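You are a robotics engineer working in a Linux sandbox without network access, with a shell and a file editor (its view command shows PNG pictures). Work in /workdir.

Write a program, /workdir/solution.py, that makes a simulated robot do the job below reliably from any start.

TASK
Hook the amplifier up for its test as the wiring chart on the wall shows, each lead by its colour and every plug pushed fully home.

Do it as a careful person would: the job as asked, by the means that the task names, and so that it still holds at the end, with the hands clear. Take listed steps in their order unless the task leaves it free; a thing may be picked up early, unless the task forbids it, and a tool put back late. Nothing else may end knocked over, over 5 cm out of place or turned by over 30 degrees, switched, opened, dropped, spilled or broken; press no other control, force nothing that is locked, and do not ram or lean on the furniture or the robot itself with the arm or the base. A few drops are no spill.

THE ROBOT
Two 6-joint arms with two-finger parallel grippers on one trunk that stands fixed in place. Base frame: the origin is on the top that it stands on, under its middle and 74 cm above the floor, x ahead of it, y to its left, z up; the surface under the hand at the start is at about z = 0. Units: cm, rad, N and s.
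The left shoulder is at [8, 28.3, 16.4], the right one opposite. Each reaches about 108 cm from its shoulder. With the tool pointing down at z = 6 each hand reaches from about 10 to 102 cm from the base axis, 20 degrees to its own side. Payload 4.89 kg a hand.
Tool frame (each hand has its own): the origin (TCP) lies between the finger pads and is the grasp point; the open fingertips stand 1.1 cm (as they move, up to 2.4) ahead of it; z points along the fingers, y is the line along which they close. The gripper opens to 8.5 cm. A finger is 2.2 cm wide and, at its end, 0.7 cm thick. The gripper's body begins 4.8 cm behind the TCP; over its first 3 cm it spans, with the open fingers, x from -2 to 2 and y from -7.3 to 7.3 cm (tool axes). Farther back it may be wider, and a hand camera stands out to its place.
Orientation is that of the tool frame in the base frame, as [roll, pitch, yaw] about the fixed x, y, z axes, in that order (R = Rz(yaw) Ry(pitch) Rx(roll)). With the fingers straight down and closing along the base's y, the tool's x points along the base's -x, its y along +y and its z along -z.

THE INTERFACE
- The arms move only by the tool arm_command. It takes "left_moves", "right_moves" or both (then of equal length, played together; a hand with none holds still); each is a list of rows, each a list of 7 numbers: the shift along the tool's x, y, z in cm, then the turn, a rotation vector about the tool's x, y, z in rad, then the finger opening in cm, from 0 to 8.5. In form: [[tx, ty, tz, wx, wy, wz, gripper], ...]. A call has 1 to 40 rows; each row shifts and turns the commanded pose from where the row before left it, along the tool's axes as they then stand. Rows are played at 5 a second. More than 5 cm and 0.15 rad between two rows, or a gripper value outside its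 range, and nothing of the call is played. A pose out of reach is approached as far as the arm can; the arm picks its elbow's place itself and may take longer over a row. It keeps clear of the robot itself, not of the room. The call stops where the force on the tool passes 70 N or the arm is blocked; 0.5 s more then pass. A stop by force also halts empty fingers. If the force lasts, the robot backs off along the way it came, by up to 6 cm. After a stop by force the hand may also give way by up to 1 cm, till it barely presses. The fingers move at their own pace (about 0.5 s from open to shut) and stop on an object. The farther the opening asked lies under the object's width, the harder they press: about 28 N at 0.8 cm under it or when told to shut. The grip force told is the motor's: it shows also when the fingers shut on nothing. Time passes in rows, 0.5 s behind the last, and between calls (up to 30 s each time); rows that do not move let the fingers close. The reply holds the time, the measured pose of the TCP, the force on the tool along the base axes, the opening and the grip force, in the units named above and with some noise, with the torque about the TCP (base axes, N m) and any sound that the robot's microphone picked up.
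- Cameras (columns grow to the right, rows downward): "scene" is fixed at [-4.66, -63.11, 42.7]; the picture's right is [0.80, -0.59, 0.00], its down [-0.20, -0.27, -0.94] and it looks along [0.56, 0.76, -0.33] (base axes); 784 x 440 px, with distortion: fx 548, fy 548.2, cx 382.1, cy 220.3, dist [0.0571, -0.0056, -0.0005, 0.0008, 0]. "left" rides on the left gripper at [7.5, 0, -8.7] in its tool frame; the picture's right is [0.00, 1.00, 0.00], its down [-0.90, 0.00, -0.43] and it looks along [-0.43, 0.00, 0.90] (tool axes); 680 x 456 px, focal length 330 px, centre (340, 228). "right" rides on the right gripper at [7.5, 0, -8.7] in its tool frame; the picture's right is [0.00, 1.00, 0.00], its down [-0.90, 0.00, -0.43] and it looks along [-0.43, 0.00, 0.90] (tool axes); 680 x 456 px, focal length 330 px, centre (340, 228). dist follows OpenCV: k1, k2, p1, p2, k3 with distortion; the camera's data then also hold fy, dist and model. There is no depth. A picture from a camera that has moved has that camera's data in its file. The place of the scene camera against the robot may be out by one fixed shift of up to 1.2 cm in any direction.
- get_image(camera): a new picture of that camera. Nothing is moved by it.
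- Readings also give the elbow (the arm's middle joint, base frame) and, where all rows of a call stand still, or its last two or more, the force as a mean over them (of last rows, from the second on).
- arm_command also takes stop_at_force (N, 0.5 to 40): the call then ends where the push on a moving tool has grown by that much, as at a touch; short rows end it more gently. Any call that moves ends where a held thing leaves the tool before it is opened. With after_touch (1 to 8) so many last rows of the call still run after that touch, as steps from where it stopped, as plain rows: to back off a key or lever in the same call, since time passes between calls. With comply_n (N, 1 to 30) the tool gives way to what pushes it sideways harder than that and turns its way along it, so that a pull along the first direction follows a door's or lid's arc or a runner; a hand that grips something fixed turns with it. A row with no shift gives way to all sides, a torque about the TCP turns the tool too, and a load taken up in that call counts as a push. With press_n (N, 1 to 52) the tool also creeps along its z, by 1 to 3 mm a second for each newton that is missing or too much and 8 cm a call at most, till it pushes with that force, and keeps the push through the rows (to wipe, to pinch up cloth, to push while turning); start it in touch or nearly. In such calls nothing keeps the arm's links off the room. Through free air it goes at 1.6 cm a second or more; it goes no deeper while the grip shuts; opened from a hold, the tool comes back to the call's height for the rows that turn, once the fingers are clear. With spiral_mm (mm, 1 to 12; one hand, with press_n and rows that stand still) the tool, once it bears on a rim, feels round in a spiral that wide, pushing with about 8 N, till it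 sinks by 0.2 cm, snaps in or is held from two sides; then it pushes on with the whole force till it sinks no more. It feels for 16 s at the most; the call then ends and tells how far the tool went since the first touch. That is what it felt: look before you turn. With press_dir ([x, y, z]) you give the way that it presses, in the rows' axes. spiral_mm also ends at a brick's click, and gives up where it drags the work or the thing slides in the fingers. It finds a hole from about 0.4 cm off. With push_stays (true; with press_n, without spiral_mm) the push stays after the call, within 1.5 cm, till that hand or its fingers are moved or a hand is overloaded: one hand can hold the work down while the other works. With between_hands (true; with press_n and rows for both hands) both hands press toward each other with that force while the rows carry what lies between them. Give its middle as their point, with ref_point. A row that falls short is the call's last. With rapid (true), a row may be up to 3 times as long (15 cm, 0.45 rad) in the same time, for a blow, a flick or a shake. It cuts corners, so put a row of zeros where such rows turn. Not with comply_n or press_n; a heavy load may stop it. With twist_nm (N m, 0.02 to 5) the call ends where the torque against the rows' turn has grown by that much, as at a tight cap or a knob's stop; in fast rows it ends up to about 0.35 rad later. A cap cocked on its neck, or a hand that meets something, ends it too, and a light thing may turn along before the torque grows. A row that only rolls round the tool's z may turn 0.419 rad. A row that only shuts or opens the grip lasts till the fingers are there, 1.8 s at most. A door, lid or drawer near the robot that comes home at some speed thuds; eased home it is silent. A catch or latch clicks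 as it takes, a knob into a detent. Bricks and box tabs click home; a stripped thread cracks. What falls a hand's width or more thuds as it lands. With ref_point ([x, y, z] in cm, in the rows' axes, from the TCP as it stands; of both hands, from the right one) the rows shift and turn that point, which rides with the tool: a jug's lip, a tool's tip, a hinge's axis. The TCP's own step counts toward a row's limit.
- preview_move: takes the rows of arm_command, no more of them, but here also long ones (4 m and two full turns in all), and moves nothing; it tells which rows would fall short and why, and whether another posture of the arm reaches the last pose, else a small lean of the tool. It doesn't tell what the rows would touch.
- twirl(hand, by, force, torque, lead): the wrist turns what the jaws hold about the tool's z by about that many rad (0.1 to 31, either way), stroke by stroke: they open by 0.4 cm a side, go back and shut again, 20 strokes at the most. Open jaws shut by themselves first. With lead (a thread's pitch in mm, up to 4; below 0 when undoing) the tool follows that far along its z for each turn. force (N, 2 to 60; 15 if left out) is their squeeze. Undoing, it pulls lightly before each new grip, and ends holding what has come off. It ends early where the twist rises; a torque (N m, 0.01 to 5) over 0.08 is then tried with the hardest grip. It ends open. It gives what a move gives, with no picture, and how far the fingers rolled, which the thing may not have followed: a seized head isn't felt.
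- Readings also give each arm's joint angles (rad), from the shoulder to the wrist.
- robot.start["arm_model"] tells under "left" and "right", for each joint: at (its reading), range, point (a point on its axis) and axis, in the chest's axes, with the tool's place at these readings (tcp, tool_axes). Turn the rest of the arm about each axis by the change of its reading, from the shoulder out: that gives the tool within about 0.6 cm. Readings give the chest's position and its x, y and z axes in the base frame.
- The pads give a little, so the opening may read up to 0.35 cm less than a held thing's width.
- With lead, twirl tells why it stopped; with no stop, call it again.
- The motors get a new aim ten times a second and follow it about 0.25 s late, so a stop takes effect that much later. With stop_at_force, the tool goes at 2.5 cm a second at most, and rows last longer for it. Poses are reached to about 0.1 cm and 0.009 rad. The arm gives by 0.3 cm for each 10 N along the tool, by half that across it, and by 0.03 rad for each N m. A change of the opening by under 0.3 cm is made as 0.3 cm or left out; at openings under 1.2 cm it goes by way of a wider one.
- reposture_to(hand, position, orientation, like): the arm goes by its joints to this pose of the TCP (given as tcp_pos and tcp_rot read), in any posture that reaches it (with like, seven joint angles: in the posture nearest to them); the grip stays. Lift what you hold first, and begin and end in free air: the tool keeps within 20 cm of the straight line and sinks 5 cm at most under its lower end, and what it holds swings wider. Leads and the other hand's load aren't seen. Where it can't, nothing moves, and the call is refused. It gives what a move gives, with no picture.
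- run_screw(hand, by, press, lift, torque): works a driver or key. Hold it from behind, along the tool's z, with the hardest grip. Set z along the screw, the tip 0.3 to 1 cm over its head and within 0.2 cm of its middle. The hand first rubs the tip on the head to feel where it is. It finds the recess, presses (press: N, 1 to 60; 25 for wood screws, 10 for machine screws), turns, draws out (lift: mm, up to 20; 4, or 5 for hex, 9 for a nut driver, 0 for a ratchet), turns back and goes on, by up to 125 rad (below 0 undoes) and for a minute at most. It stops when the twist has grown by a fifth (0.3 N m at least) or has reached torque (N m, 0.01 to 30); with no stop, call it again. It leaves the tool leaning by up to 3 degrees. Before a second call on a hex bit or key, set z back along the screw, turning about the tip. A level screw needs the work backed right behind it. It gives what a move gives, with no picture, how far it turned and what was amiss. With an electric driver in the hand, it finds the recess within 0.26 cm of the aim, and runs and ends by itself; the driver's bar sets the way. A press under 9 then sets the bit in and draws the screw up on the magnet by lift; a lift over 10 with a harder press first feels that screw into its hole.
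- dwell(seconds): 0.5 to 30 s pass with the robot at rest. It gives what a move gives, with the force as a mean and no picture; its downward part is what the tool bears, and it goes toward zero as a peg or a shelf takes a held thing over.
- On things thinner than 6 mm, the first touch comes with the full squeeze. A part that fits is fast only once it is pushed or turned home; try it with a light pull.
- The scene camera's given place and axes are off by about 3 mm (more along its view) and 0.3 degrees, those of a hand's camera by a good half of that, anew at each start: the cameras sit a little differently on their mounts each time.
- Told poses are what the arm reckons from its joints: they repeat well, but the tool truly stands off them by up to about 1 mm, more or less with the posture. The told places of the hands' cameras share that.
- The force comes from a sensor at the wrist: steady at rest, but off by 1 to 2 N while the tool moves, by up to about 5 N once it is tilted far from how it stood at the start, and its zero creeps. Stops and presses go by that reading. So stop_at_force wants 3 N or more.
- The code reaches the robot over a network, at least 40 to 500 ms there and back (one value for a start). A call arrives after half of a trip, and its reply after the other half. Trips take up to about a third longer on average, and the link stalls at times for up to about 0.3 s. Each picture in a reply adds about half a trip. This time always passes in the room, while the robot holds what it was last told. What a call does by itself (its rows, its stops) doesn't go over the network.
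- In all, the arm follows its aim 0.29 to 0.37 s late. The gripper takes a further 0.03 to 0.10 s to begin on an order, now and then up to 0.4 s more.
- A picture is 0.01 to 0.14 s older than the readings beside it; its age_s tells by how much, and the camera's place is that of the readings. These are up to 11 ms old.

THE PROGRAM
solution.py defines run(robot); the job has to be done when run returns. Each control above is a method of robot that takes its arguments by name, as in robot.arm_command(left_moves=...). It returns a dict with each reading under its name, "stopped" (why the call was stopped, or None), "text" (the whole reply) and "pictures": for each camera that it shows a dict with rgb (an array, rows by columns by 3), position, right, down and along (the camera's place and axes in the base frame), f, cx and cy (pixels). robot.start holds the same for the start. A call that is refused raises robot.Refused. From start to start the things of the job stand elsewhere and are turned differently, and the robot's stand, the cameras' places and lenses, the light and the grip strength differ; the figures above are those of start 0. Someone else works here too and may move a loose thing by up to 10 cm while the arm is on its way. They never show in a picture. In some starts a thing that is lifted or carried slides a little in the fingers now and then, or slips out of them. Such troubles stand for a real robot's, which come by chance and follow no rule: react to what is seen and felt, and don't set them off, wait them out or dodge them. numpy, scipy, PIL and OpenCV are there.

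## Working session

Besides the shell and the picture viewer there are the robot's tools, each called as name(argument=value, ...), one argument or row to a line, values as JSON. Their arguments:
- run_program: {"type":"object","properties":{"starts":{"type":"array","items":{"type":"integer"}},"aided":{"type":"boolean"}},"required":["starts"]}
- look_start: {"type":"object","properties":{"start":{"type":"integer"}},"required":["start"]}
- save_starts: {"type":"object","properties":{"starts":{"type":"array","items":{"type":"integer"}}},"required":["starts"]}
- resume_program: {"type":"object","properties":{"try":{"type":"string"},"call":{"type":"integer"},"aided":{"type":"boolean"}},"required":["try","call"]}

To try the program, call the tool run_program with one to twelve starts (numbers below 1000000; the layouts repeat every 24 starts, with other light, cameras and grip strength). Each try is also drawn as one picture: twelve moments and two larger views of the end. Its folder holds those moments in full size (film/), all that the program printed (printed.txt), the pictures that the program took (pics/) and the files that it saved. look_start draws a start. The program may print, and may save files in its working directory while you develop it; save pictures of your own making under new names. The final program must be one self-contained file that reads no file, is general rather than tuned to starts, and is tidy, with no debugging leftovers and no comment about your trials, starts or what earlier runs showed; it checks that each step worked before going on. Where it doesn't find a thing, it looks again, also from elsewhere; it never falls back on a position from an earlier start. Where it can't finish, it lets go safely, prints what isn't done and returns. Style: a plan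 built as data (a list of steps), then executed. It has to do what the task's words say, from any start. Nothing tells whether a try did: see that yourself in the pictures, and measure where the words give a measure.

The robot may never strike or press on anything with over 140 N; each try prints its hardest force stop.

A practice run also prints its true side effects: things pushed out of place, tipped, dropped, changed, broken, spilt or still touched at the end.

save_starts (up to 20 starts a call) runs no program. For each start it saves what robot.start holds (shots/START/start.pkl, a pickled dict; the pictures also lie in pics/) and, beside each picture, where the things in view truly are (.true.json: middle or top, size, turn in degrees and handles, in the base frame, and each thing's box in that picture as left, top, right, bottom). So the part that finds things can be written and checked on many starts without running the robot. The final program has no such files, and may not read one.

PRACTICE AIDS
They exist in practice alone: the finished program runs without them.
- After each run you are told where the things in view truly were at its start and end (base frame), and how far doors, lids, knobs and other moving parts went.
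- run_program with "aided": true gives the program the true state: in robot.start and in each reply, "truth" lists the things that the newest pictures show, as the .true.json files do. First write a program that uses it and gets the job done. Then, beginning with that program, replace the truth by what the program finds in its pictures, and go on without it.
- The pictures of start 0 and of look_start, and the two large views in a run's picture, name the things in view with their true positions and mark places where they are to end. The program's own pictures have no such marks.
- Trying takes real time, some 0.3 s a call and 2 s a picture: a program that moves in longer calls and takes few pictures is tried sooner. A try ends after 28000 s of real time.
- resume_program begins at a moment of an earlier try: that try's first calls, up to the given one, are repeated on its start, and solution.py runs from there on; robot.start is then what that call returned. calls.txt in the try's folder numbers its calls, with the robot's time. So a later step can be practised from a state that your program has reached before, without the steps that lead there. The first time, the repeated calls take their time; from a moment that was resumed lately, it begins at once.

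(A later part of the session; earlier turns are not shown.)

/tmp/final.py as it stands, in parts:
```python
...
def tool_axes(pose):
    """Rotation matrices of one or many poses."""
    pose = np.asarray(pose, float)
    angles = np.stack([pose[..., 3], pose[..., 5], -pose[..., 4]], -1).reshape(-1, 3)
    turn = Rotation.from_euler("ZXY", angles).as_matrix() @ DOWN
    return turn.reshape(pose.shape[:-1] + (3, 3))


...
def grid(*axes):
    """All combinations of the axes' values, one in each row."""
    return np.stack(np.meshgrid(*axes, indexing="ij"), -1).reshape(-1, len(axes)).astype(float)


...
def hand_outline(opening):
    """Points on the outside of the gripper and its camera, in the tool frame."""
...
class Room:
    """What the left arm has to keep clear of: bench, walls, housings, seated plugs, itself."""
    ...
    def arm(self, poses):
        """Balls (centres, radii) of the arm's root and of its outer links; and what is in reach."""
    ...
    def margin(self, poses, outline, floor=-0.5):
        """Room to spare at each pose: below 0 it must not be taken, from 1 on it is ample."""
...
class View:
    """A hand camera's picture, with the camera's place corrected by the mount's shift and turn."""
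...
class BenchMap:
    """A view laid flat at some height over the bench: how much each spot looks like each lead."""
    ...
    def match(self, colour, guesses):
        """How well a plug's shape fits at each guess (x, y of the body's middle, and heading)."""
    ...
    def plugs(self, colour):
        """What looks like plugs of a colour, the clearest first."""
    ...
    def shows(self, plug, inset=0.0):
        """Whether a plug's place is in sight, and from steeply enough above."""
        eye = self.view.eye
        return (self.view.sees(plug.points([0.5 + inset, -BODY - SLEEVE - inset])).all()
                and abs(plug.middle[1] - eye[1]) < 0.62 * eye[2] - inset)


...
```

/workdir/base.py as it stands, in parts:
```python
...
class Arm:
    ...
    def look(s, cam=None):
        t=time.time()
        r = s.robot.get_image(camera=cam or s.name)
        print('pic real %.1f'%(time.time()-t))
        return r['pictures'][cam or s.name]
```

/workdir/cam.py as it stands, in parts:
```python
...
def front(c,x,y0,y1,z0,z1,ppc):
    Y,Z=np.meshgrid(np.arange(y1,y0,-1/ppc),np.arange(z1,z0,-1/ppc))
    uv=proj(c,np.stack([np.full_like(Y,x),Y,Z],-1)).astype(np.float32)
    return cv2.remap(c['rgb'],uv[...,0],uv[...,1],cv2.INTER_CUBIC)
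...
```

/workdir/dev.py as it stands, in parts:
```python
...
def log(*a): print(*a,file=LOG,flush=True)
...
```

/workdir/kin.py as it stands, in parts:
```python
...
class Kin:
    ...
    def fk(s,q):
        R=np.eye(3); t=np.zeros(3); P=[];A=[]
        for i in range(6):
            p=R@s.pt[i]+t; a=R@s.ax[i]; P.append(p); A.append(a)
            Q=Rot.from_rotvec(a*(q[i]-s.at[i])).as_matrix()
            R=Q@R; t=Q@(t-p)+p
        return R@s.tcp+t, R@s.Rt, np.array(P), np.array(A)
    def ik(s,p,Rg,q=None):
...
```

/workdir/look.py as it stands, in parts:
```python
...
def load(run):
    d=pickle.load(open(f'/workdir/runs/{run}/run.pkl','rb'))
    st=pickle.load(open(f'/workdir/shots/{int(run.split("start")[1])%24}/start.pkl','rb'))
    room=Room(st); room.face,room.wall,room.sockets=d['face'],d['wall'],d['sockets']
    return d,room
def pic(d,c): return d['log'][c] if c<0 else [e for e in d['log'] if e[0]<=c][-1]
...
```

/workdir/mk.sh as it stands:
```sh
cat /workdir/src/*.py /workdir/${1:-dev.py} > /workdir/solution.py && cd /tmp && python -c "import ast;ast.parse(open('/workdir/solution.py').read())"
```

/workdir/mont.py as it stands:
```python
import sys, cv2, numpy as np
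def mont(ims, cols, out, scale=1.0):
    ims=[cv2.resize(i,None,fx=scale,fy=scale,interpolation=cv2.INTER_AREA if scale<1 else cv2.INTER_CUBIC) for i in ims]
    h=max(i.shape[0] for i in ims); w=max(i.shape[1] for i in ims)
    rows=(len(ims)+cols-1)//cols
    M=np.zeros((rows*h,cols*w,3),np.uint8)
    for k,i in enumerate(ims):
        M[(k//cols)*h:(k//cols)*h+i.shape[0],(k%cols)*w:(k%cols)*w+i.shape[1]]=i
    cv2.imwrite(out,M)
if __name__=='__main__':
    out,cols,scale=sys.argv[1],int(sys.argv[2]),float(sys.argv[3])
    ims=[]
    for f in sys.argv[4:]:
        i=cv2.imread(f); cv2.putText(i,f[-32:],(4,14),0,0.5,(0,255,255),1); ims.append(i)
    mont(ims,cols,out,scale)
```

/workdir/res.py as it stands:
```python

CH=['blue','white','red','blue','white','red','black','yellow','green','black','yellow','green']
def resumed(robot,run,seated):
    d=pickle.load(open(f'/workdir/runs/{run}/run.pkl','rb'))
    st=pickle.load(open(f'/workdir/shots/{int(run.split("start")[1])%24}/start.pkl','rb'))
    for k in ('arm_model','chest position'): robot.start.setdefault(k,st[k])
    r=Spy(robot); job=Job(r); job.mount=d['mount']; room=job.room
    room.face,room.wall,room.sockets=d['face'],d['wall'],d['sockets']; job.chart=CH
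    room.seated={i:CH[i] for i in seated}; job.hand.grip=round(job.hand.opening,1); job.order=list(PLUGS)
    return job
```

View /workdir/runs/027_start111/film.png

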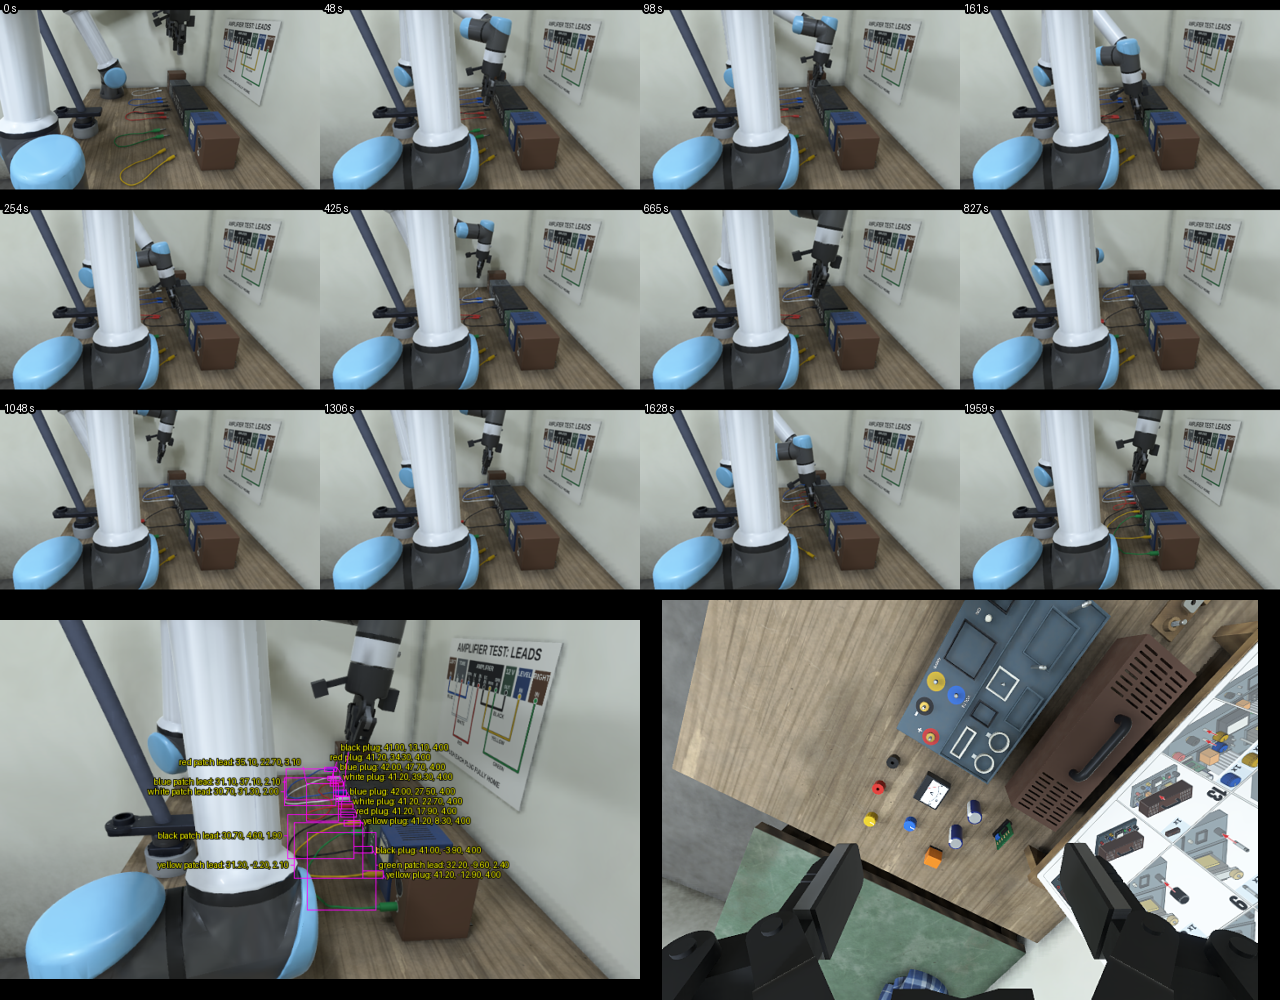

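```bash
cd /workdir; grep -B3 -A2 "was blocked" runs/021_start63/log.txt runs/026_start106/log.txt runs/027_start117/log.txt | cut -c1-260
```

```text
runs/021_start63/log.txt-  [509] t=1201 (8) n=4 {'stop_at_force': 9.0} [23.49  8.42  8.91] F [-0.6, -0.5, 0.4] o 0.37 
runs/021_start63/log.txt-  [511] t=1208 (15) n=4 {'stop_at_force': 9.0} [8.53 4.45 8.91] F [0.0, -0.9, 0.8] o 0.37 
runs/021_start63/log.txt-  [512] t=1209 (2) n=5 {'stop_at_force': 9.0} [8.53 4.45 8.69] F [-0.2, -0.6, 0.6] o 0.37 
runs/021_start63/log.txt:  [513] t=1212 (8) n=4 {'stop_at_force': 11.0} [ 8.46  3.32 12.7 ] F [0.4, 0.0, 0.3] o 0.37 stopped in row 3 (left hand): the arm was blocked (forearm on something outside); the comm
runs/021_start63/log.txt:  [515] t=1214 (4) n=1 {'stop_at_force': 11.0} [ 8.49  3.88 13.88] F [-0.3, -1.0, 0.5] o 0.37 stopped in row 1 (left hand): the arm was blocked (forearm on something outside); the comm
runs/021_start63/log.txt-note giveway 515
runs/021_start63/log.txt-  [516] t=1216 (4) n=7 {'stop_at_force': 6} [ 8.23  2.92 12.54] F [-0.6, 0.0, 0.9] o 0.37 
--
runs/026_start106/log.txt-  [9] t=815 (2) n=3 {'stop_at_force': 5} [41.27 33.62  2.53] F [-3.0, 0.0, -0.6] o 1.2 stopped in row 2 (left hand): the force on the tool changed by as much as was asked; the c
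runs/026_start106/log.txt-  [10] t=824 (10) n=11 {'stop_at_force': 10} [41.22 38.58 22.54] F [0.0, 0.0, -0.5] o 1.2 
runs/026_start106/log.txt-  [11] t=826 (1) n=1  [41.21 38.58 22.54] F [-0.1, 0.1, -0.3] o 2.31  left_mean force: [-0.16, -0.11, -0.68]
runs/026_start106/log.txt:  [13] t=833 (4) n=5 {'stop_at_force': 12.0} [42.   48.15 12.65] F [-0.4, 0.9, -0.4] o 2.31 stopped in row 5 (left hand): the arm was blocked (forearm on something outside); the comm
runs/026_start106/log.txt-note giveway 13
runs/026_start106/log.txt-  [14] t=834 (1) n=1 {'stop_at_force': 6} [42.   48.13 12.65] F [-0.2, 0.6, -0.3] o 2.31  left_mean force: [-0.15, 0.8, -0.39]
--
runs/026_start106/log.txt-  [30] t=890 (4) n=4 {'stop_at_force': 8} [41.85 44.47  2.51] F [-0.5, -0.4, 0.6] o 2.37 
runs/026_start106/log.txt-  [31] t=891 (2) n=1  [41.84 44.46  2.51] F [-0.8, -0.5, 0.1] o 1.17  left_mean force: [-0.64, -0.41, 0.44]
runs/026_start106/log.txt-  [32] t=893 (3) n=3 {'stop_at_force': 5} [41.16 45.44  2.53] F [-3.3, 0.0, 0.9] o 1.17 stopped in row 2 (left hand): the force on the tool changed by as much as was asked; the c
runs/026_start106/log.txt:  [33] t=901 (13) n=11 {'stop_at_force': 10} [41.09 48.08 18.12] F [-0.8, 0.5, -0.3] o 1.17 stopped in row 10 (left hand): the arm was blocked (forearm on something outside); the com
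runs/026_start106/log.txt-  [34] t=902 (1) n=1  [41.1  48.07 18.11] F [-0.7, 0.8, 0.0] o 2.37  left_mean force: [-0.61, 0.55, -0.1]
runs/026_start106/log.txt-  [35] t=904 (1) n=1  [41.1  48.07 18.1 ] F [-0.6, 0.7, 0.1] o 8.49  left_mean force: [-0.65, 0.58, -0.07]
--
runs/027_start117/log.txt-  [287] t=584 (3) n=13 {'stop_at_force': 8} [24.93 12.1   2.78] F [-0.6, -0.3, 0.1] o 2.64 
runs/027_start117/log.txt-  [288] t=586 (2) n=1  [24.94 12.1   2.79] F [-0.4, -0.6, 0.1] o 1.48  left_mean force: [-0.54, -0.32, 0.2]
runs/027_start117/log.txt-  [289] t=588 (7) n=9 {'stop_at_force': 6} [21.34 14.26  2.95] F [-0.5, -0.5, -0.5] o 1.48 
runs/027_start117/log.txt:  [290] t=592 (10) n=4 {'stop_at_force': 9.0} [21.28 13.16  7.85] F [-0.2, -0.2, -0.5] o 1.48 stopped in row 4 (left hand): the arm was blocked (forearm on something outside); the comm
runs/027_start117/log.txt-  [292] t=609 (44) n=10 {'stop_at_force': 9.0} [41.65 46.8   9.55] F [0.0, 0.9, -0.8] o 1.48 
runs/027_start117/log.txt-  [293] t=611 (5) n=4 {'stop_at_force': 9.0} [41.61 46.77  5.79] F [0.7, 0.6, -0.4] o 1.48 
```

View /workdir/v/t.png

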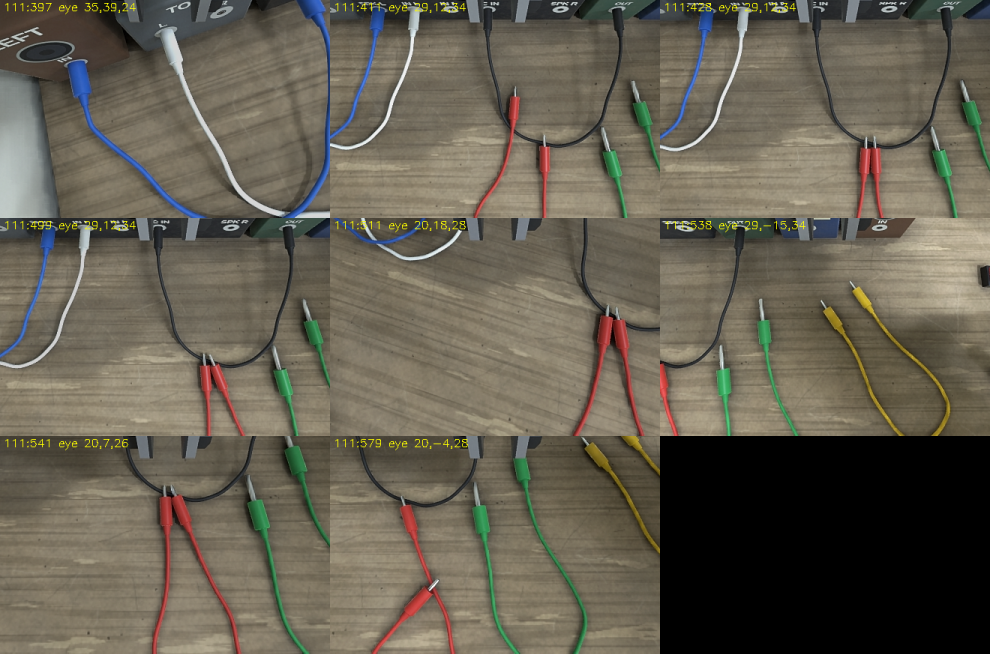

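```bash
cd /workdir; cat lib.py; grep -E "^take|^survey" runs/027_start117/log.txt | sed -n '1p;7,10p'; grep -E "^survey" runs/027_start111/log.txt runs/021_start63/log.txt runs/022_start106/log.txt; sed -n '/\[505\]/,/\[520\]/p' runs/021_start63/log.txt | cut -c1-150; cat kin.py | head -40; python - <<'E'
import pickle,numpy as np
st=pickle.load(open('/workdir/shots/21/start.pkl','rb'))
np.set_printoptions(suppress=True,precision=2)
for k,v in st['arm_model']['left'].items(): print(k,np.array(v))
E
```

```text
import sys,pickle,json,glob,os
sys.path.insert(0,'/workdir')
for _f in sorted(glob.glob('/workdir/src/*.py')): exec(compile(open(_f).read(),_f,'exec'))
from mont import mont
import cam
np.set_printoptions(suppress=True,precision=2,linewidth=220)
survey 55.12999999999988 [ 47.44  47.73   4.    47.46 -22.25   4.  ] [-0.11 -0.03  0.2  -0.    0.   -0.  ]
take drag [269] blue(42.7,22.3,-12;0.58) cost 8.4 clut 1.56 ang [-9.  0.  0.] at [34.5 24.4] to [26.5 24.8]
take insert 0 [283] blue(26.7,10.8,-32;0.80) cost 1.0 clut 0.02 ang [-32.  10.  -4.] at [24.9 12.1] to [45.2 46.8]
take insert 3 [318] blue(34.4,22.1,-102;0.81) cost 0.1 clut 0.00 ang [-102.   15.    0.] at [34.9 24.4] to [45.1 27.5]
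take insert 2 [361] red(39.2,7.4,19;0.84) cost 0.3 clut 0.00 ang [19. 10.  0.] at [37.1  6.7] to [45.2 34.3]
runs/027_start111/log.txt:survey 54.4599999999999 [ 42.24  47.71   3.92  42.25 -22.28   3.92] [ 0.13 -0.14 -0.26 -0.    0.    0.  ]
runs/021_start63/log.txt:survey 54.58999999999989 [ 42.57  47.77   4.05  42.63 -22.37   4.05] [ 0.24  0.13  0.11 -0.   -0.    0.  ]
runs/022_start106/log.txt:survey 60.14999999999989 [ 47.35  52.9    3.94  47.45 -17.14   3.94] [-0.12  0.05  0.21  0.    0.   -0.  ]
import numpy as np, pickle
from scipy.spatial.transform import Rotation as Rot
from base import tool_axes
class Kin:
    def __init__(s, start, name):
        m=start['arm_model'][name]; J=[0,1,3,4,5,6]
        c=np.array(start['chest position'])
        s.at=np.array(m['at'])[J]; s.rng=np.array(m['range'])[J]
        s.pt=np.array(m['point'])[J]+c; s.ax=np.array(m['axis'])[J]; s.ax/=np.linalg.norm(s.ax,axis=1)[:,None]
        s.tcp=np.array(m['tcp'])+c; s.Rt=np.array(m['tool_axes']).T
    def fk(s,q):
        R=np.eye(3); t=np.zeros(3); P=[];A=[]
        for i in range(6):
            p=R@s.pt[i]+t; a=R@s.ax[i]; P.append(p); A.append(a)
            Q=Rot.from_rotvec(a*(q[i]-s.at[i])).as_matrix()
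            R=Q@R; t=Q@(t-p)+p
        return R@s.tcp+t, R@s.Rt, np.array(P), np.array(A)
    def ik(s,p,Rg,q=None):
        q=(s.at if q is None else q).copy()
        for it in range(100):
            x,R,P,A=s.fk(q)
            e=np.r_[(p-x)/30,Rot.from_matrix(Rg@R.T).as_rotvec()]
            if np.linalg.norm(e)<1e-4: return q
            Jm=np.vstack([np.cross(A,x-P).T/30,A.T])
            dq=Jm.T@np.linalg.solve(Jm@Jm.T+1e-4*np.eye(6),e)
            q+=dq*min(1,0.2/np.abs(dq).max())
        return None
at [-0.15 -0.29  0.    1.82  1.53  1.57 -0.15]
range [[-2.97  2.97]
 [-1.66  1.95]
 [ 0.    0.  ]
 [ 0.03  2.86]
 [-1.15  4.76]
 [-2.97  2.97]
 [-3.05  3.05]]
point [[ 6.   42.    0.  ]
 [ 8.08 28.36  0.  ]
 [ 8.08 28.36  0.  ]
 [-6.07 39.46 40.68]
 [32.65 45.35 42.37]
 [34.56 32.79 42.37]
 [44.46 34.29 32.38]]
axis [[ 0.    0.   -1.  ]
 [-0.15  0.99  0.  ]
 [ 0.    0.    0.  ]
 [-0.15  0.99  0.  ]
 [ 0.15 -0.99  0.  ]
 [ 0.99  0.15  0.  ]
 [-0.    0.    1.  ]]
slides [False False False False False False False]
tcp [44.47 34.29 18.18]
tool_axes [[-1. -0. -0.]
 [-0.  1. -0.]
 [ 0. -0. -1.]]
```

```bash
cd /workdir; sed -n '/FISH/,/\[520\]/p' runs/021_start63/log.txt | grep -E "take|FISH|\[5[01]" | cut -c1-150 | tail -14; cat > /tmp/e.py <<'E'
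exec(open('/workdir/lib.py').read())
from kin import Kin
def show(start,wall,pose):
    st=pickle.load(open(f'/workdir/shots/{start%24}/start.pkl','rb'))
    room=Room(st); room.wall=wall; room.face=47.5
    pose=np.array(pose,float); (r,rr),(o,orr),(e,er),able=room.arm(pose[None])
    k=Kin(st,'left'); q=k.ik(pose[:3],tool_axes(pose)); x,R,P,A=k.fk(q)
    print(start,'shoulder',room.shoulder,'model elbow',e[0,0],'fk elbow',P[2],'axis',A[2],'wrist1',P[3],'q',q,'margin',room.margin(pose,hand_outline(1.5)))
show(117,55.13,[21.28,13.16,7.85,-0.56,0.17,-0.075])
show(117,55.13,[21.34,14.26,2.95,-0.56,0.17,-0.075])
for h in (-0.5,0,0.5):
  show(111,54.46,[4.4,5.16,10.69,h,0,0])
  show(63,54.6,[8.46,3.3,12.7,h,0,0])
E
python /tmp/e.py
```

```text
  [500] pic
  [502] t=1188 (7) n=7 {'stop_at_force': 12.0} [29.34  8.52 16.03] F [0.0, -1.0, 0.0] o 1.6 
  [503] pic
  [506] t=1193 (2) n=3 {'stop_at_force': 12.0} [23.52  8.45  8.95] F [0.4, -0.3, 1.4] o 1.87 
  [507] t=1196 (4) n=13 {'stop_at_force': 8} [23.47  8.43  2.51] F [-0.1, -0.6, 1.3] o 1.87 
  [508] t=1198 (3) n=1  [23.46  8.43  2.51] F [-0.9, -0.9, 0.7] o 0.37  left_mean force: [-0.38, -0.72, 0.99]
  [509] t=1201 (8) n=4 {'stop_at_force': 9.0} [23.49  8.42  8.91] F [-0.6, -0.5, 0.4] o 0.37 
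  [511] t=1208 (15) n=4 {'stop_at_force': 9.0} [8.53 4.45 8.91] F [0.0, -0.9, 0.8] o 0.37 
  [512] t=1209 (2) n=5 {'stop_at_force': 9.0} [8.53 4.45 8.69] F [-0.2, -0.6, 0.6] o 0.37 
  [513] t=1212 (8) n=4 {'stop_at_force': 11.0} [ 8.46  3.32 12.7 ] F [0.4, 0.0, 0.3] o 0.37 stopped in row 3 (left hand): the arm was blocked (forearm
  [515] t=1214 (4) n=1 {'stop_at_force': 11.0} [ 8.49  3.88 13.88] F [-0.3, -1.0, 0.5] o 0.37 stopped in row 1 (left hand): the arm was blocked (forea
  [516] t=1216 (4) n=7 {'stop_at_force': 6} [ 8.23  2.92 12.54] F [-0.6, 0.0, 0.9] o 0.37 
  [517] t=1217 (2) n=1 {'stop_at_force': 13.0} [ 8.22  2.93 12.53] F [-0.5, 0.2, 1.0] o 0.37  left_mean force: [-0.43, -0.01, 1.0]
  [519] t=1219 (4) n=1 {'stop_at_force': 13.0} [ 8.49  4.35 10.96] F [-0.8, -0.1, 0.3] o 0.37 
117 shoulder [ 6.02 41.99 16.4 ] model elbow [-5.67 49.25 56.62] fk elbow [-5.67 49.25 56.62] axis [0.57 0.82 0.  ] wrist1 [17.9 32.9 29.9] q [ 0.61 -0.33  2.65  2.49  1.5   0.06] margin [-0.72]
117 shoulder [ 6.02 41.99 16.4 ] model elbow [-0.08 45.05 58.35] fk elbow [-0.07 45.05 58.36] axis [ 0.54  0.84 -0.  ] wrist1 [17.33 33.95 25.03] q [ 0.57 -0.16  2.75  2.76  1.5   0.02] margin [1.26]
111 shoulder [ 6.01 41.99 16.4 ] model elbow [ 3.06 48.48 58.3 ] fk elbow [ 3.06 48.48 58.31] axis [ 0.95  0.32 -0.  ] wrist1 [13.2  18.72 34.9 ] q [ 1.24 -0.17  2.38  2.21  1.57  0.74] margin [-0.62]
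63 shoulder [ 6.01 41.99 16.4 ] model elbow [ 2.79 47.55 58.42] fk elbow [ 2.79 47.55 58.42] axis [0.91 0.4  0.  ] wrist1 [16.03 17.57 36.91] q [ 1.15 -0.15  2.3   2.15  1.57  0.65] margin [0.45]
111 shoulder [ 6.01 41.99 16.4 ] model elbow [ 3.06 48.48 58.3 ] fk elbow [ 3.06 48.48 58.31] axis [0.95 0.32 0.  ] wrist1 [13.2  18.71 34.9 ] q [ 1.24 -0.17  2.38  2.21  1.57  1.24] margin [-0.62]
63 shoulder [ 6.01 41.99 16.4 ] model elbow [ 2.79 47.55 58.42] fk elbow [ 2.79 47.54 58.42] axis [ 0.91  0.4  -0.  ] wrist1 [16.03 17.57 36.91] q [ 1.15 -0.15  2.3   2.15  1.57  1.15] margin [0.45]
111 shoulder [ 6.01 41.99 16.4 ] model elbow [ 3.06 48.48 58.3 ] fk elbow [ 3.06 48.47 58.31] axis [ 0.95  0.32 -0.  ] wrist1 [13.2  18.71 34.9 ] q [ 1.24 -0.17  2.38  2.21  1.57  1.74] margin [-0.62]
63 shoulder [ 6.01 41.99 16.4 ] model elbow [ 2.79 47.55 58.42] fk elbow [ 2.79 47.54 58.42] axis [0.91 0.4  0.  ] wrist1 [16.03 17.57 36.91] q [ 1.15 -0.15  2.3   2.15  1.57  1.65] margin [0.45]
```

look_start(
  start=117,
)

```text
time: 0.0
left_tcp_pos: [43.93, 34.88, 30.82]
left_tcp_rot: [3.141, 0.0, 3.142]
left_force: [0.0, 0.0, 0.0]
left_torque: [0.0, 0.0, 0.0]
left_opening: 8.52
left_grip_force: 0.1
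left_joint angles: [-0.169, -0.311, 0.0, 1.929, 1.618, 1.571, -0.169]
left_elbow: [-6.71, 39.09, 56.9]
right_tcp_pos: [55.56, -8.07, 29.11]
right_tcp_rot: [-3.142, 0.0, 3.142]
right_force: [0.0, 0.0, 0.0]
right_torque: [0.0, 0.0, 0.0]
right_opening: 8.52
right_grip_force: 0.0
right_joint angles: [0.375, 0.227, 0.0, 1.459, 1.686, 1.571, 0.377]
right_elbow: [14.69, -37.8, 57.8]
chest position: [-0.0, -0.01, 16.39]
chest axes: [[1.0, 0.0, 0.0], [0.0, 1.0, 0.0], [0.0, 0.0, 1.0]]
pictures: runs/028_start117/pics/000_scene.png, runs/028_start117/pics/000_right.png, runs/028_start117/pics/000_left.png
```

```bash
cd /workdir; cat > /tmp/e.py <<'E'
exec(open('/workdir/look.py').read().split("if __name__")[0])
d,room=load('027_start111')
for c in (428,431,499,511,541):
    n,p,_=pic(d,c); b=BenchMap(View(p,d['mount']),room)
    like=b.likeness['red']
    blobs = cv2.GaussianBlur(like, (0, 0), 0.5 / b.STEP)
    peaks = np.argwhere((blobs == ndimage.maximum_filter(blobs, 15)) & (blobs > 0.3))
    print(n,'seeds',(peaks*b.STEP+b.corner).round(2).tolist(),blobs[tuple(peaks.T)])
    for q in b.plugs('red'): print('   ',q.front[:2],'%.0f %.2f'%(np.degrees(q.heading),q.score),b.shows(q))
    g=grid(np.arange(22,26,0.15),np.arange(4,9.5,0.1),np.arange(-0.3,0.6,0.1)); s=np.concatenate([b.match('red',x) for x in np.array_split(g,20)])
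    for k in range(2):
        i=s.argmax(); print('   best',g[i],s[i]); s[np.abs(g[:,1]-g[i,1])<0.8]=-1
E
python /tmp/e.py; cat cmp.py cmp2.py
```

```text
428 seeds [[18.24, 5.68], [18.24, 8.0], [23.2, 6.48]] [0.3  0.31 0.97]
    [24.98  5.51] -25 0.35 True
   best [23.35  5.8   0.  ] 0.7079667548736541
   best [23.35  7.2  -0.1 ] 0.654257462238976
431 seeds [[18.0, 5.26], [18.0, 7.66], [23.12, 6.38]] [0.33 0.31 0.96]
    [25.02  5.42] -25 0.32 True
   best [23.35  7.1  -0.1 ] 0.6919869470235964
   best [23.35  5.6   0.  ] 0.6857742101063293
499 seeds [[18.24, 7.08], [23.84, 6.44]] [0.3  0.92]
    [25.42  7.51] 34 0.31 True
   best [23.5  7.1  0. ] 0.6719628883044813
   best [23.5  5.6  0.4] 0.6548375215537885
511 seeds [[14.32, 7.68], [18.0, 7.2], [18.08, 3.6], [23.76, 6.48]] [0.33 0.34 0.35 0.98]
    [25.17  7.51] 36 0.37 True
    [19.5   4.48] 28 0.15 True
   best [23.65  5.4   0.3 ] 0.7171996047714025
   best [23.5  7.2  0. ] 0.7129952724184245
541 seeds [[12.0, 8.02], [12.32, 0.9], [13.68, 7.62], [14.32, 1.46], [19.12, 6.98], [24.0, 6.42]] [0.32 0.31 0.31 0.31 0.34 0.96]
    [25.21  7.24] 44 0.37 True
   best [23.65  7.1   0.  ] 0.7463941426469218
   best [23.65  5.6   0.4 ] 0.7285358363589718
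# compare detections of two source versions on the saved pictures
import sys,glob,pickle,numpy as np
from multiprocessing import Pool
def ver(d):
    g={}
    for f in sorted(glob.glob(d+'/*.py')): exec(compile(open(f).read(),f,'exec'),g)
    return g
A,B=ver(sys.argv[1]),ver('/workdir/src')
def one(run):
    d=pickle.load(open(f'/workdir/runs/{run}/run.pkl','rb')); st=pickle.load(open(f'/workdir/shots/{int(run.split("start")[1])%24}/start.pkl','rb'))
    out=[]
    for n,p,_ in d['log'][9::int(sys.argv[2])]:
        res=[]
        for g in (A,B):
            room=g['Room'](st); room.face,room.wall,room.sockets=d['face'],d['wall'],d['sockets']
            b=g['BenchMap'](g['View'](p,d['mount']),room)
            res.append([(c,*q.front[:2],q.heading,q.score,float(b.clutter(q.surroundings,q.points(-1.85),q.heading,2.5,2*g['PLUGS'][c][0]+2.5))) for c in g['PLUGS'] for q in b.plugs(c) if b.shows(q) and q.score>0.25])
        out.append((run,n,res))
    return out
if __name__=='__main__':
    runs=[r.split('/')[-1] for pat in sys.argv[3:] for r in sorted(glob.glob('/workdir/runs/'+pat))]
    with Pool(2) as P: R=sum(P.map(one,runs),[])
    pickle.dump(R,open('/workdir/v/cmp.pkl','wb'))
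import pickle,numpy as np
R=pickle.load(open('/workdir/v/cmp.pkl','rb')); same=[]
for run,n,(a,b) in R:
    for u,v,tag in ((a,b,'gone'),(b,a,'new')):
        for p in u:
            m=[q for q in v if q[0]==p[0] and np.hypot(p[1]-q[1],p[2]-q[2])<1]
            if p[4]>0.42 and (not m or m[0][4]<=0.42): print(tag,run[4:],n,p[0],np.round(p[1:],2),[round(q[4],2) for q in m])
            elif m and tag=='gone' and p[4]>0.42: same.append(np.subtract(m[0][1:],p[1:]))
same=np.array(same); print(len(same),np.percentile(same,[1,10,50,90,99],axis=0).round(2))
```

```bash
cd /workdir; cat exp.py; head -20 runs/026_start106/log.txt | cut -c1-170; cat > exp.py <<'E'
def run(robot):
    s=robot.start
    for k in ('left_tcp_pos','left_tcp_rot','left_elbow','left_joint angles'): print(k,s[k])
    print(s['text'][:400])
E
cat dev.py res.py exp.py > tail.py; sh mk.sh tail.py
```

```text
def run(robot):
    job=resumed(robot,'022_start106',[8,11,9,6,4,1,3,0]); r=job.robot; room=job.room; hand=job.hand
    p0=hand.pose.copy()
    def go(p,f=8): return bool(hand.move(p,2.0,stop_at_force=f)['stopped'])
    def shed():
        out=[]
        for k in range(5):
            F=hand.force.copy(); hand.set_grip(8.5); o=hand_outline(8.5)
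            high=placed(o,hand.pose)[:,2].min()-TRAVEL_HEIGHT-0.5
            job.edge(4.5*level(bearing(F))-[0,0,np.clip(high,0,8)],o)
            s=go(shifted(hand.pose,[0,0,25-hand.pose[2]])); out.append((F.round().tolist(),s))
            if not s: break
        return out
    print(go(shifted(p0,[3,4,10]),12),shed())
    for sock,side in ((3,1),(0,-1),(4,-1),(1,1),(8,1),(3,-1),(11,-1)):
        hand.grip=2.3; o=hand_outline(2.3)
        p=np.array([room.face-5.6,room.sockets[sock,1],2.5,0,0.1,0.0])
        try:
            job.travel(raised(p,o)); go(p); hand.set_grip(1.2)
            go(shifted(p,[-2,3.5*side,0]),5); s=go(shifted(hand.pose,[0,5*side,20]),10); hand.set_grip(2.3)
            print(sock,side,'hooked' if s else 'free',shed() if s else '')
        except Setback as e: print(sock,e)
  [1] t=787 (4) n=6 {'stop_at_force': 12} [42.63 23.03 11.67] F [0.1, -5.7, -2.9] o 2.43 stopped in row 3 (left hand): the force on the tool changed by as much as was ask
  [2] t=789 (3) n=1  [42.61 23.   11.64] F [-0.4, -0.4, -0.1] o 8.49  left_mean force: [-0.48, -0.68, -0.83]
  [3] t=792 (6) n=6 {'stop_at_force': 6} [42.74 18.73  7.83] F [-0.4, 0.3, 0.4] o 8.49 
  [4] t=800 (6) n=9 {'stop_at_force': 8} [42.76 18.67 25.01] F [-0.1, -0.5, -0.7] o 8.49 
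  [6] t=809 (4) n=6 {'stop_at_force': 12.0} [41.72 32.69  9.02] F [-0.2, 0.0, 0.4] o 2.31 
  [7] t=812 (2) n=4 {'stop_at_force': 8} [41.87 32.74  2.52] F [-0.6, -0.5, 0.3] o 2.31 
  [8] t=814 (1) n=1  [41.87 32.74  2.51] F [-0.4, -0.3, 0.2] o 1.2  left_mean force: [-0.36, -0.27, 0.32]
  [9] t=815 (2) n=3 {'stop_at_force': 5} [41.27 33.62  2.53] F [-3.0, 0.0, -0.6] o 1.2 stopped in row 2 (left hand): the force on the tool changed by as much as was asked
  [10] t=824 (10) n=11 {'stop_at_force': 10} [41.22 38.58 22.54] F [0.0, 0.0, -0.5] o 1.2 
  [11] t=826 (1) n=1  [41.21 38.58 22.54] F [-0.1, 0.1, -0.3] o 2.31  left_mean force: [-0.16, -0.11, -0.68]
  [13] t=833 (4) n=5 {'stop_at_force': 12.0} [42.   48.15 12.65] F [-0.4, 0.9, -0.4] o 2.31 stopped in row 5 (left hand): the arm was blocked (forearm on something outsid
note giveway 13
  [14] t=834 (1) n=1 {'stop_at_force': 6} [42.   48.13 12.65] F [-0.2, 0.6, -0.3] o 2.31  left_mean force: [-0.15, 0.8, -0.39]
  [16] t=844 (4) n=6 {'stop_at_force': 12.0} [41.77 27.85  8.98] F [-0.4, -0.3, -0.2] o 2.31 
  [17] t=847 (2) n=4 {'stop_at_force': 8} [41.78 27.87  2.51] F [-0.4, -0.2, 0.6] o 2.31 
  [18] t=848 (1) n=1  [41.77 27.87  2.52] F [-0.5, -0.3, 0.8] o 1.2  left_mean force: [-0.46, -0.18, 0.83]
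  [19] t=851 (4) n=3 {'stop_at_force': 5} [39.78 24.45  2.5 ] F [0.7, 1.7, 0.1] o 1.23 
  [20] t=855 (10) n=11 {'stop_at_force': 10} [39.77 22.68 10.02] F [0.8, 3.4, -4.1] o 1.23 stopped in row 5 (left hand): the force on the tool changed by as much as was a
  [21] t=857 (4) n=1  [39.82 22.74  9.95] F [-0.6, 0.2, -0.2] o 2.31  left_mean force: [-0.35, 0.58, -0.8]
  [22] t=858 (3) n=1  [39.82 22.74  9.91] F [-0.6, 0.3, -0.4] o 8.52  left_mean force: [-0.48, 0.02, -0.32]
```

resume_program(
  try="027_start111",
  call=551,
)

```text
start 111: the program ran to its end; ended at 1181 s after 0 calls; force stops 0; side effects: rig red lead is still touched; picture: runs/029_start111/film.png
truly, at the start (base frame, cm): blue patch lead middle [24.0, 29.2, 0.3]; blue plug middle [35.9, 32.0, 0.8], turned 92.0 degrees; blue plug middle [36.0, 27.2, 0.8], turned 92.0 degrees; white patch lead middle [25.3, 43.9, 0.3]; white plug middle [35.1, 49.6, 0.6], turned 108.0 degrees; white plug middle [36.6, 45.1, 0.6], turned 108.0 degrees; red patch lead middle [23.4, 11.9, 0.4]; red plug middle [34.2, 13.6, 0.6], turned 86.0 degrees; red plug middle [34.8, 9.1, 0.6], turned 86.0 degrees; black patch lead middle [26.7, 18.9, 0.4]; black plug middle [37.5, 22.0, 0.6], turned 94.0 degrees; black plug middle [37.8, 17.3, 0.6], turned 94.0 degrees; yellow patch lead middle [23.2, -24.2, 0.3]; yellow plug middle [31.1, -15.9, 0.6], turned 124.0 degrees; yellow plug middle [33.8, -19.9, 0.6], turned 124.0 degrees; green patch lead middle [19.9, -7.0, 0.3]
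truly, at the end (base frame, cm): blue patch lead middle [31.1, 37.1, 2.1]; blue plug middle [42.0, 47.7, 4.0], turned 90.0 degrees; blue plug middle [42.0, 27.5, 4.0], turned 90.0 degrees; white patch lead middle [30.7, 31.5, 2.0]; white plug middle [41.2, 39.3, 4.0], turned 90.0 degrees; white plug middle [41.2, 22.7, 4.0], turned 90.0 degrees; red patch lead middle [7.6, 3.2, 2.6]; red plug middle [8.7, 5.5, 8.5], turned 83.0 degrees; red plug middle [23.8, 5.5, 0.6], turned 116.0 degrees; black patch lead middle [30.7, 4.6, 2.0]; black plug middle [41.0, 13.1, 4.0], turned 90.0 degrees; black plug middle [41.0, -3.9, 4.0], turned 90.0 degrees; yellow patch lead middle [23.2, -24.2, 0.3]; yellow plug middle [31.1, -15.9, 0.6], turned 124.0 degrees; yellow plug middle [33.8, -19.9, 0.6], turned 124.0 degrees; green plug middle [24.2, -2.2, 0.8], turned 101.0 degrees
left_tcp_pos [4.4, 5.16, 10.7]
left_tcp_rot [3.132, 0.0, -3.14]
left_elbow [3.11, 48.31, 58.3]
left_joint angles [1.244, -0.162, 0.0, 2.372, 2.201, 1.574, 1.246]
time: 1180.5
left_tcp_pos: [4.4, 5.16, 10.7]
left_tcp_rot: [3.132, 0.0, -3.14]
left_force: [-0.1, 0.5, -1.1]
left_torque: [0.0, -0.04, 0.01]
left_opening: 0.32
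left_grip_force: 31.7
left_joint angles: [1.244, -0.162, 0.0, 2.372, 2.201, 1.574, 1.246]
left_elbow: [3.11, 48.31, 58.3]
right_tcp_pos: [27.0, -79.98, 37.94]
right_tcp_rot: [-3.14, -0.004, 2.142]
right_force: [-0.3, 1.3, -2.0]
right_torque
```

resume_program(
  try="021_start63",
  call=513,
)

```text
start 63: the program ran to its end; ended at 1213 s after 0 calls; force stops 0; side effects: rig red lead is still touched; picture: runs/030_start63/film.png
truly, at the start (base frame, cm): blue patch lead middle [24.0, 29.2, 0.3]; blue plug middle [35.9, 32.0, 0.8], turned 92.0 degrees; blue plug middle [36.0, 27.2, 0.8], turned 92.0 degrees; white patch lead middle [25.3, 43.9, 0.3]; white plug middle [35.1, 49.6, 0.6], turned 108.0 degrees; white plug middle [36.6, 45.1, 0.6], turned 108.0 degrees; red patch lead middle [23.4, 11.9, 0.4]; red plug middle [34.2, 13.6, 0.6], turned 86.0 degrees; red plug middle [34.8, 9.1, 0.6], turned 86.0 degrees; black patch lead middle [26.7, 18.9, 0.4]; black plug middle [37.5, 22.0, 0.6], turned 94.0 degrees; black plug middle [37.8, 17.3, 0.6], turned 94.0 degrees; yellow patch lead middle [23.2, -24.2, 0.3]; yellow plug middle [31.1, -15.9, 0.6], turned 124.0 degrees; yellow plug middle [33.8, -19.9, 0.6], turned 124.0 degrees; green patch lead middle [19.9, -7.0, 0.3]
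truly, at the end (base frame, cm): blue patch lead middle [31.2, 36.6, 2.1]; blue plug middle [42.0, 47.7, 4.0], turned 90.0 degrees; blue plug middle [42.0, 27.5, 4.0], turned 90.0 degrees; white patch lead middle [30.9, 32.7, 2.1]; white plug middle [41.2, 39.3, 4.0], turned 90.0 degrees; white plug middle [41.2, 22.7, 4.0], turned 89.0 degrees; red patch lead middle [12.4, 7.6, 3.7]; red plug middle [29.1, 9.4, 0.6], turned 84.0 degrees; red plug middle [13.4, 2.9, 7.5], turned 81.0 degrees; black patch lead middle [30.9, 5.0, 1.9]; black plug middle [41.0, 13.1, 4.0], turned 90.0 degrees; black plug middle [41.0, -3.9, 4.0], turned 90.0 degrees; green patch lead middle [32.2, -9.2, 2.1]; green plug middle [42.0, 3.5, 4.0], turned 90.0 degrees; supply leaflet middle [60.0, -72.5, 22.1], turned -90.0 degrees
left_tcp_pos [8.45, 3.34, 12.69]
left_tcp_rot [3.126, -0.003, -2.939]
left_elbow [2.9, 47.3, 58.51]
left_joint angles [1.154, -0.143, 0.0, 2.292, 2.131, 1.571, 1.356]
time: 1212.5
left_tcp_pos: [8.45, 3.34, 12.69]
left_tcp_rot: [3.126, -0.003, -2.939]
left_force: [0.4, 0.0, 0.3]
left_torque: [-0.02, 0.06, -0.02]
left_opening: 0.37
left_grip_force: 25.7
left_joint angles: [1.154, -0.143, 0.0, 2.292, 2.131, 1.571, 1.356]
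left_elbow: [2.9, 47.3, 58.51]
right_tcp_pos: [26.89, -79.91, 38.0]
right_tcp_rot: [-3.141, 0.0, 2.14]
right_force: [0.1, 0.4, 0.3]
right_torque
```

```bash
cd /workdir; python - <<'E'
import glob,re,collections,numpy as np
T=collections.defaultdict(lambda:[0,0,0]); ev=[]
for f in sorted(glob.glob('runs/02[127]_*/log.txt')):
    L=open(f).read().split('\n'); idx=[i for i,l in enumerate(L) if l.startswith('take') or l.startswith('note')]+[len(L)]
    for a,b in zip(idx,idx[1:]):
        m=re.match(r'take (insert|aside)( \d+)? \[(\d+)\] (\S+) cost (\S+) clut (\S+) ang \[(.*?)\]',L[a])
        if not m: continue
        h,t,r=map(float,m[7].split()); body='\n'.join(L[a:b])
        slip='slipped' in body or 'left the tool' in body; miss='clean hold' in body
        T[r][0]+=1; T[r][1]+=slip; T[r][2]+=miss
        if slip: ev.append((f[5:-8],m[3],m[1],m[4],m[6],m[7],[l[:150] for l in L[a:b] if 'left the tool' in l][:1]))
for k in sorted(T): print(k,T[k])
for e in ev: print(*e)
E
```

```text
-4.0 [40, 0, 0]
0.0 [452, 1, 2]
4.0 [43, 0, 0]
9.0 [15, 1, 0]
13.0 [3, 2, 0]
021_start23 1390 insert black(47.2,0.7,1;0.62) 0.21  1. 10.  0. []
027_start111 221 insert white(37.7,45.4,18;0.85) 0.04 30. 15.  9. ["  [233] t=394 (27) n=5 {'press_n': 8, 'spiral_mm': 7} [39.62 22.46  7.02] F [-0.1, 1.3, 0.8] o 0.0 stopped in row 5 (left hand): the held thing left t"]
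027_start130 426 aside red(42.8,14.3,-57;0.81) 0.00 -69.   0.  13. ["  [432] t=858 (7) n=4 {'stop_at_force': 9.0} [41.49 15.31  7.68] F [-0.1, 1.0, -1.1] o 0.0 stopped in row 4 (left hand): the held thing left the tool;"]
027_start132 222 aside white(37.4,43.8,-3;0.78) 0.11 -14.   0.  13. ["  [228] t=388 (2) n=4 {'stop_at_force': 9.0} [35.42 43.36  4.28] F [-0.8, -0.4, 0.1] o 0.0 stopped in row 1 (left hand): the held thing left the tool;"]
```

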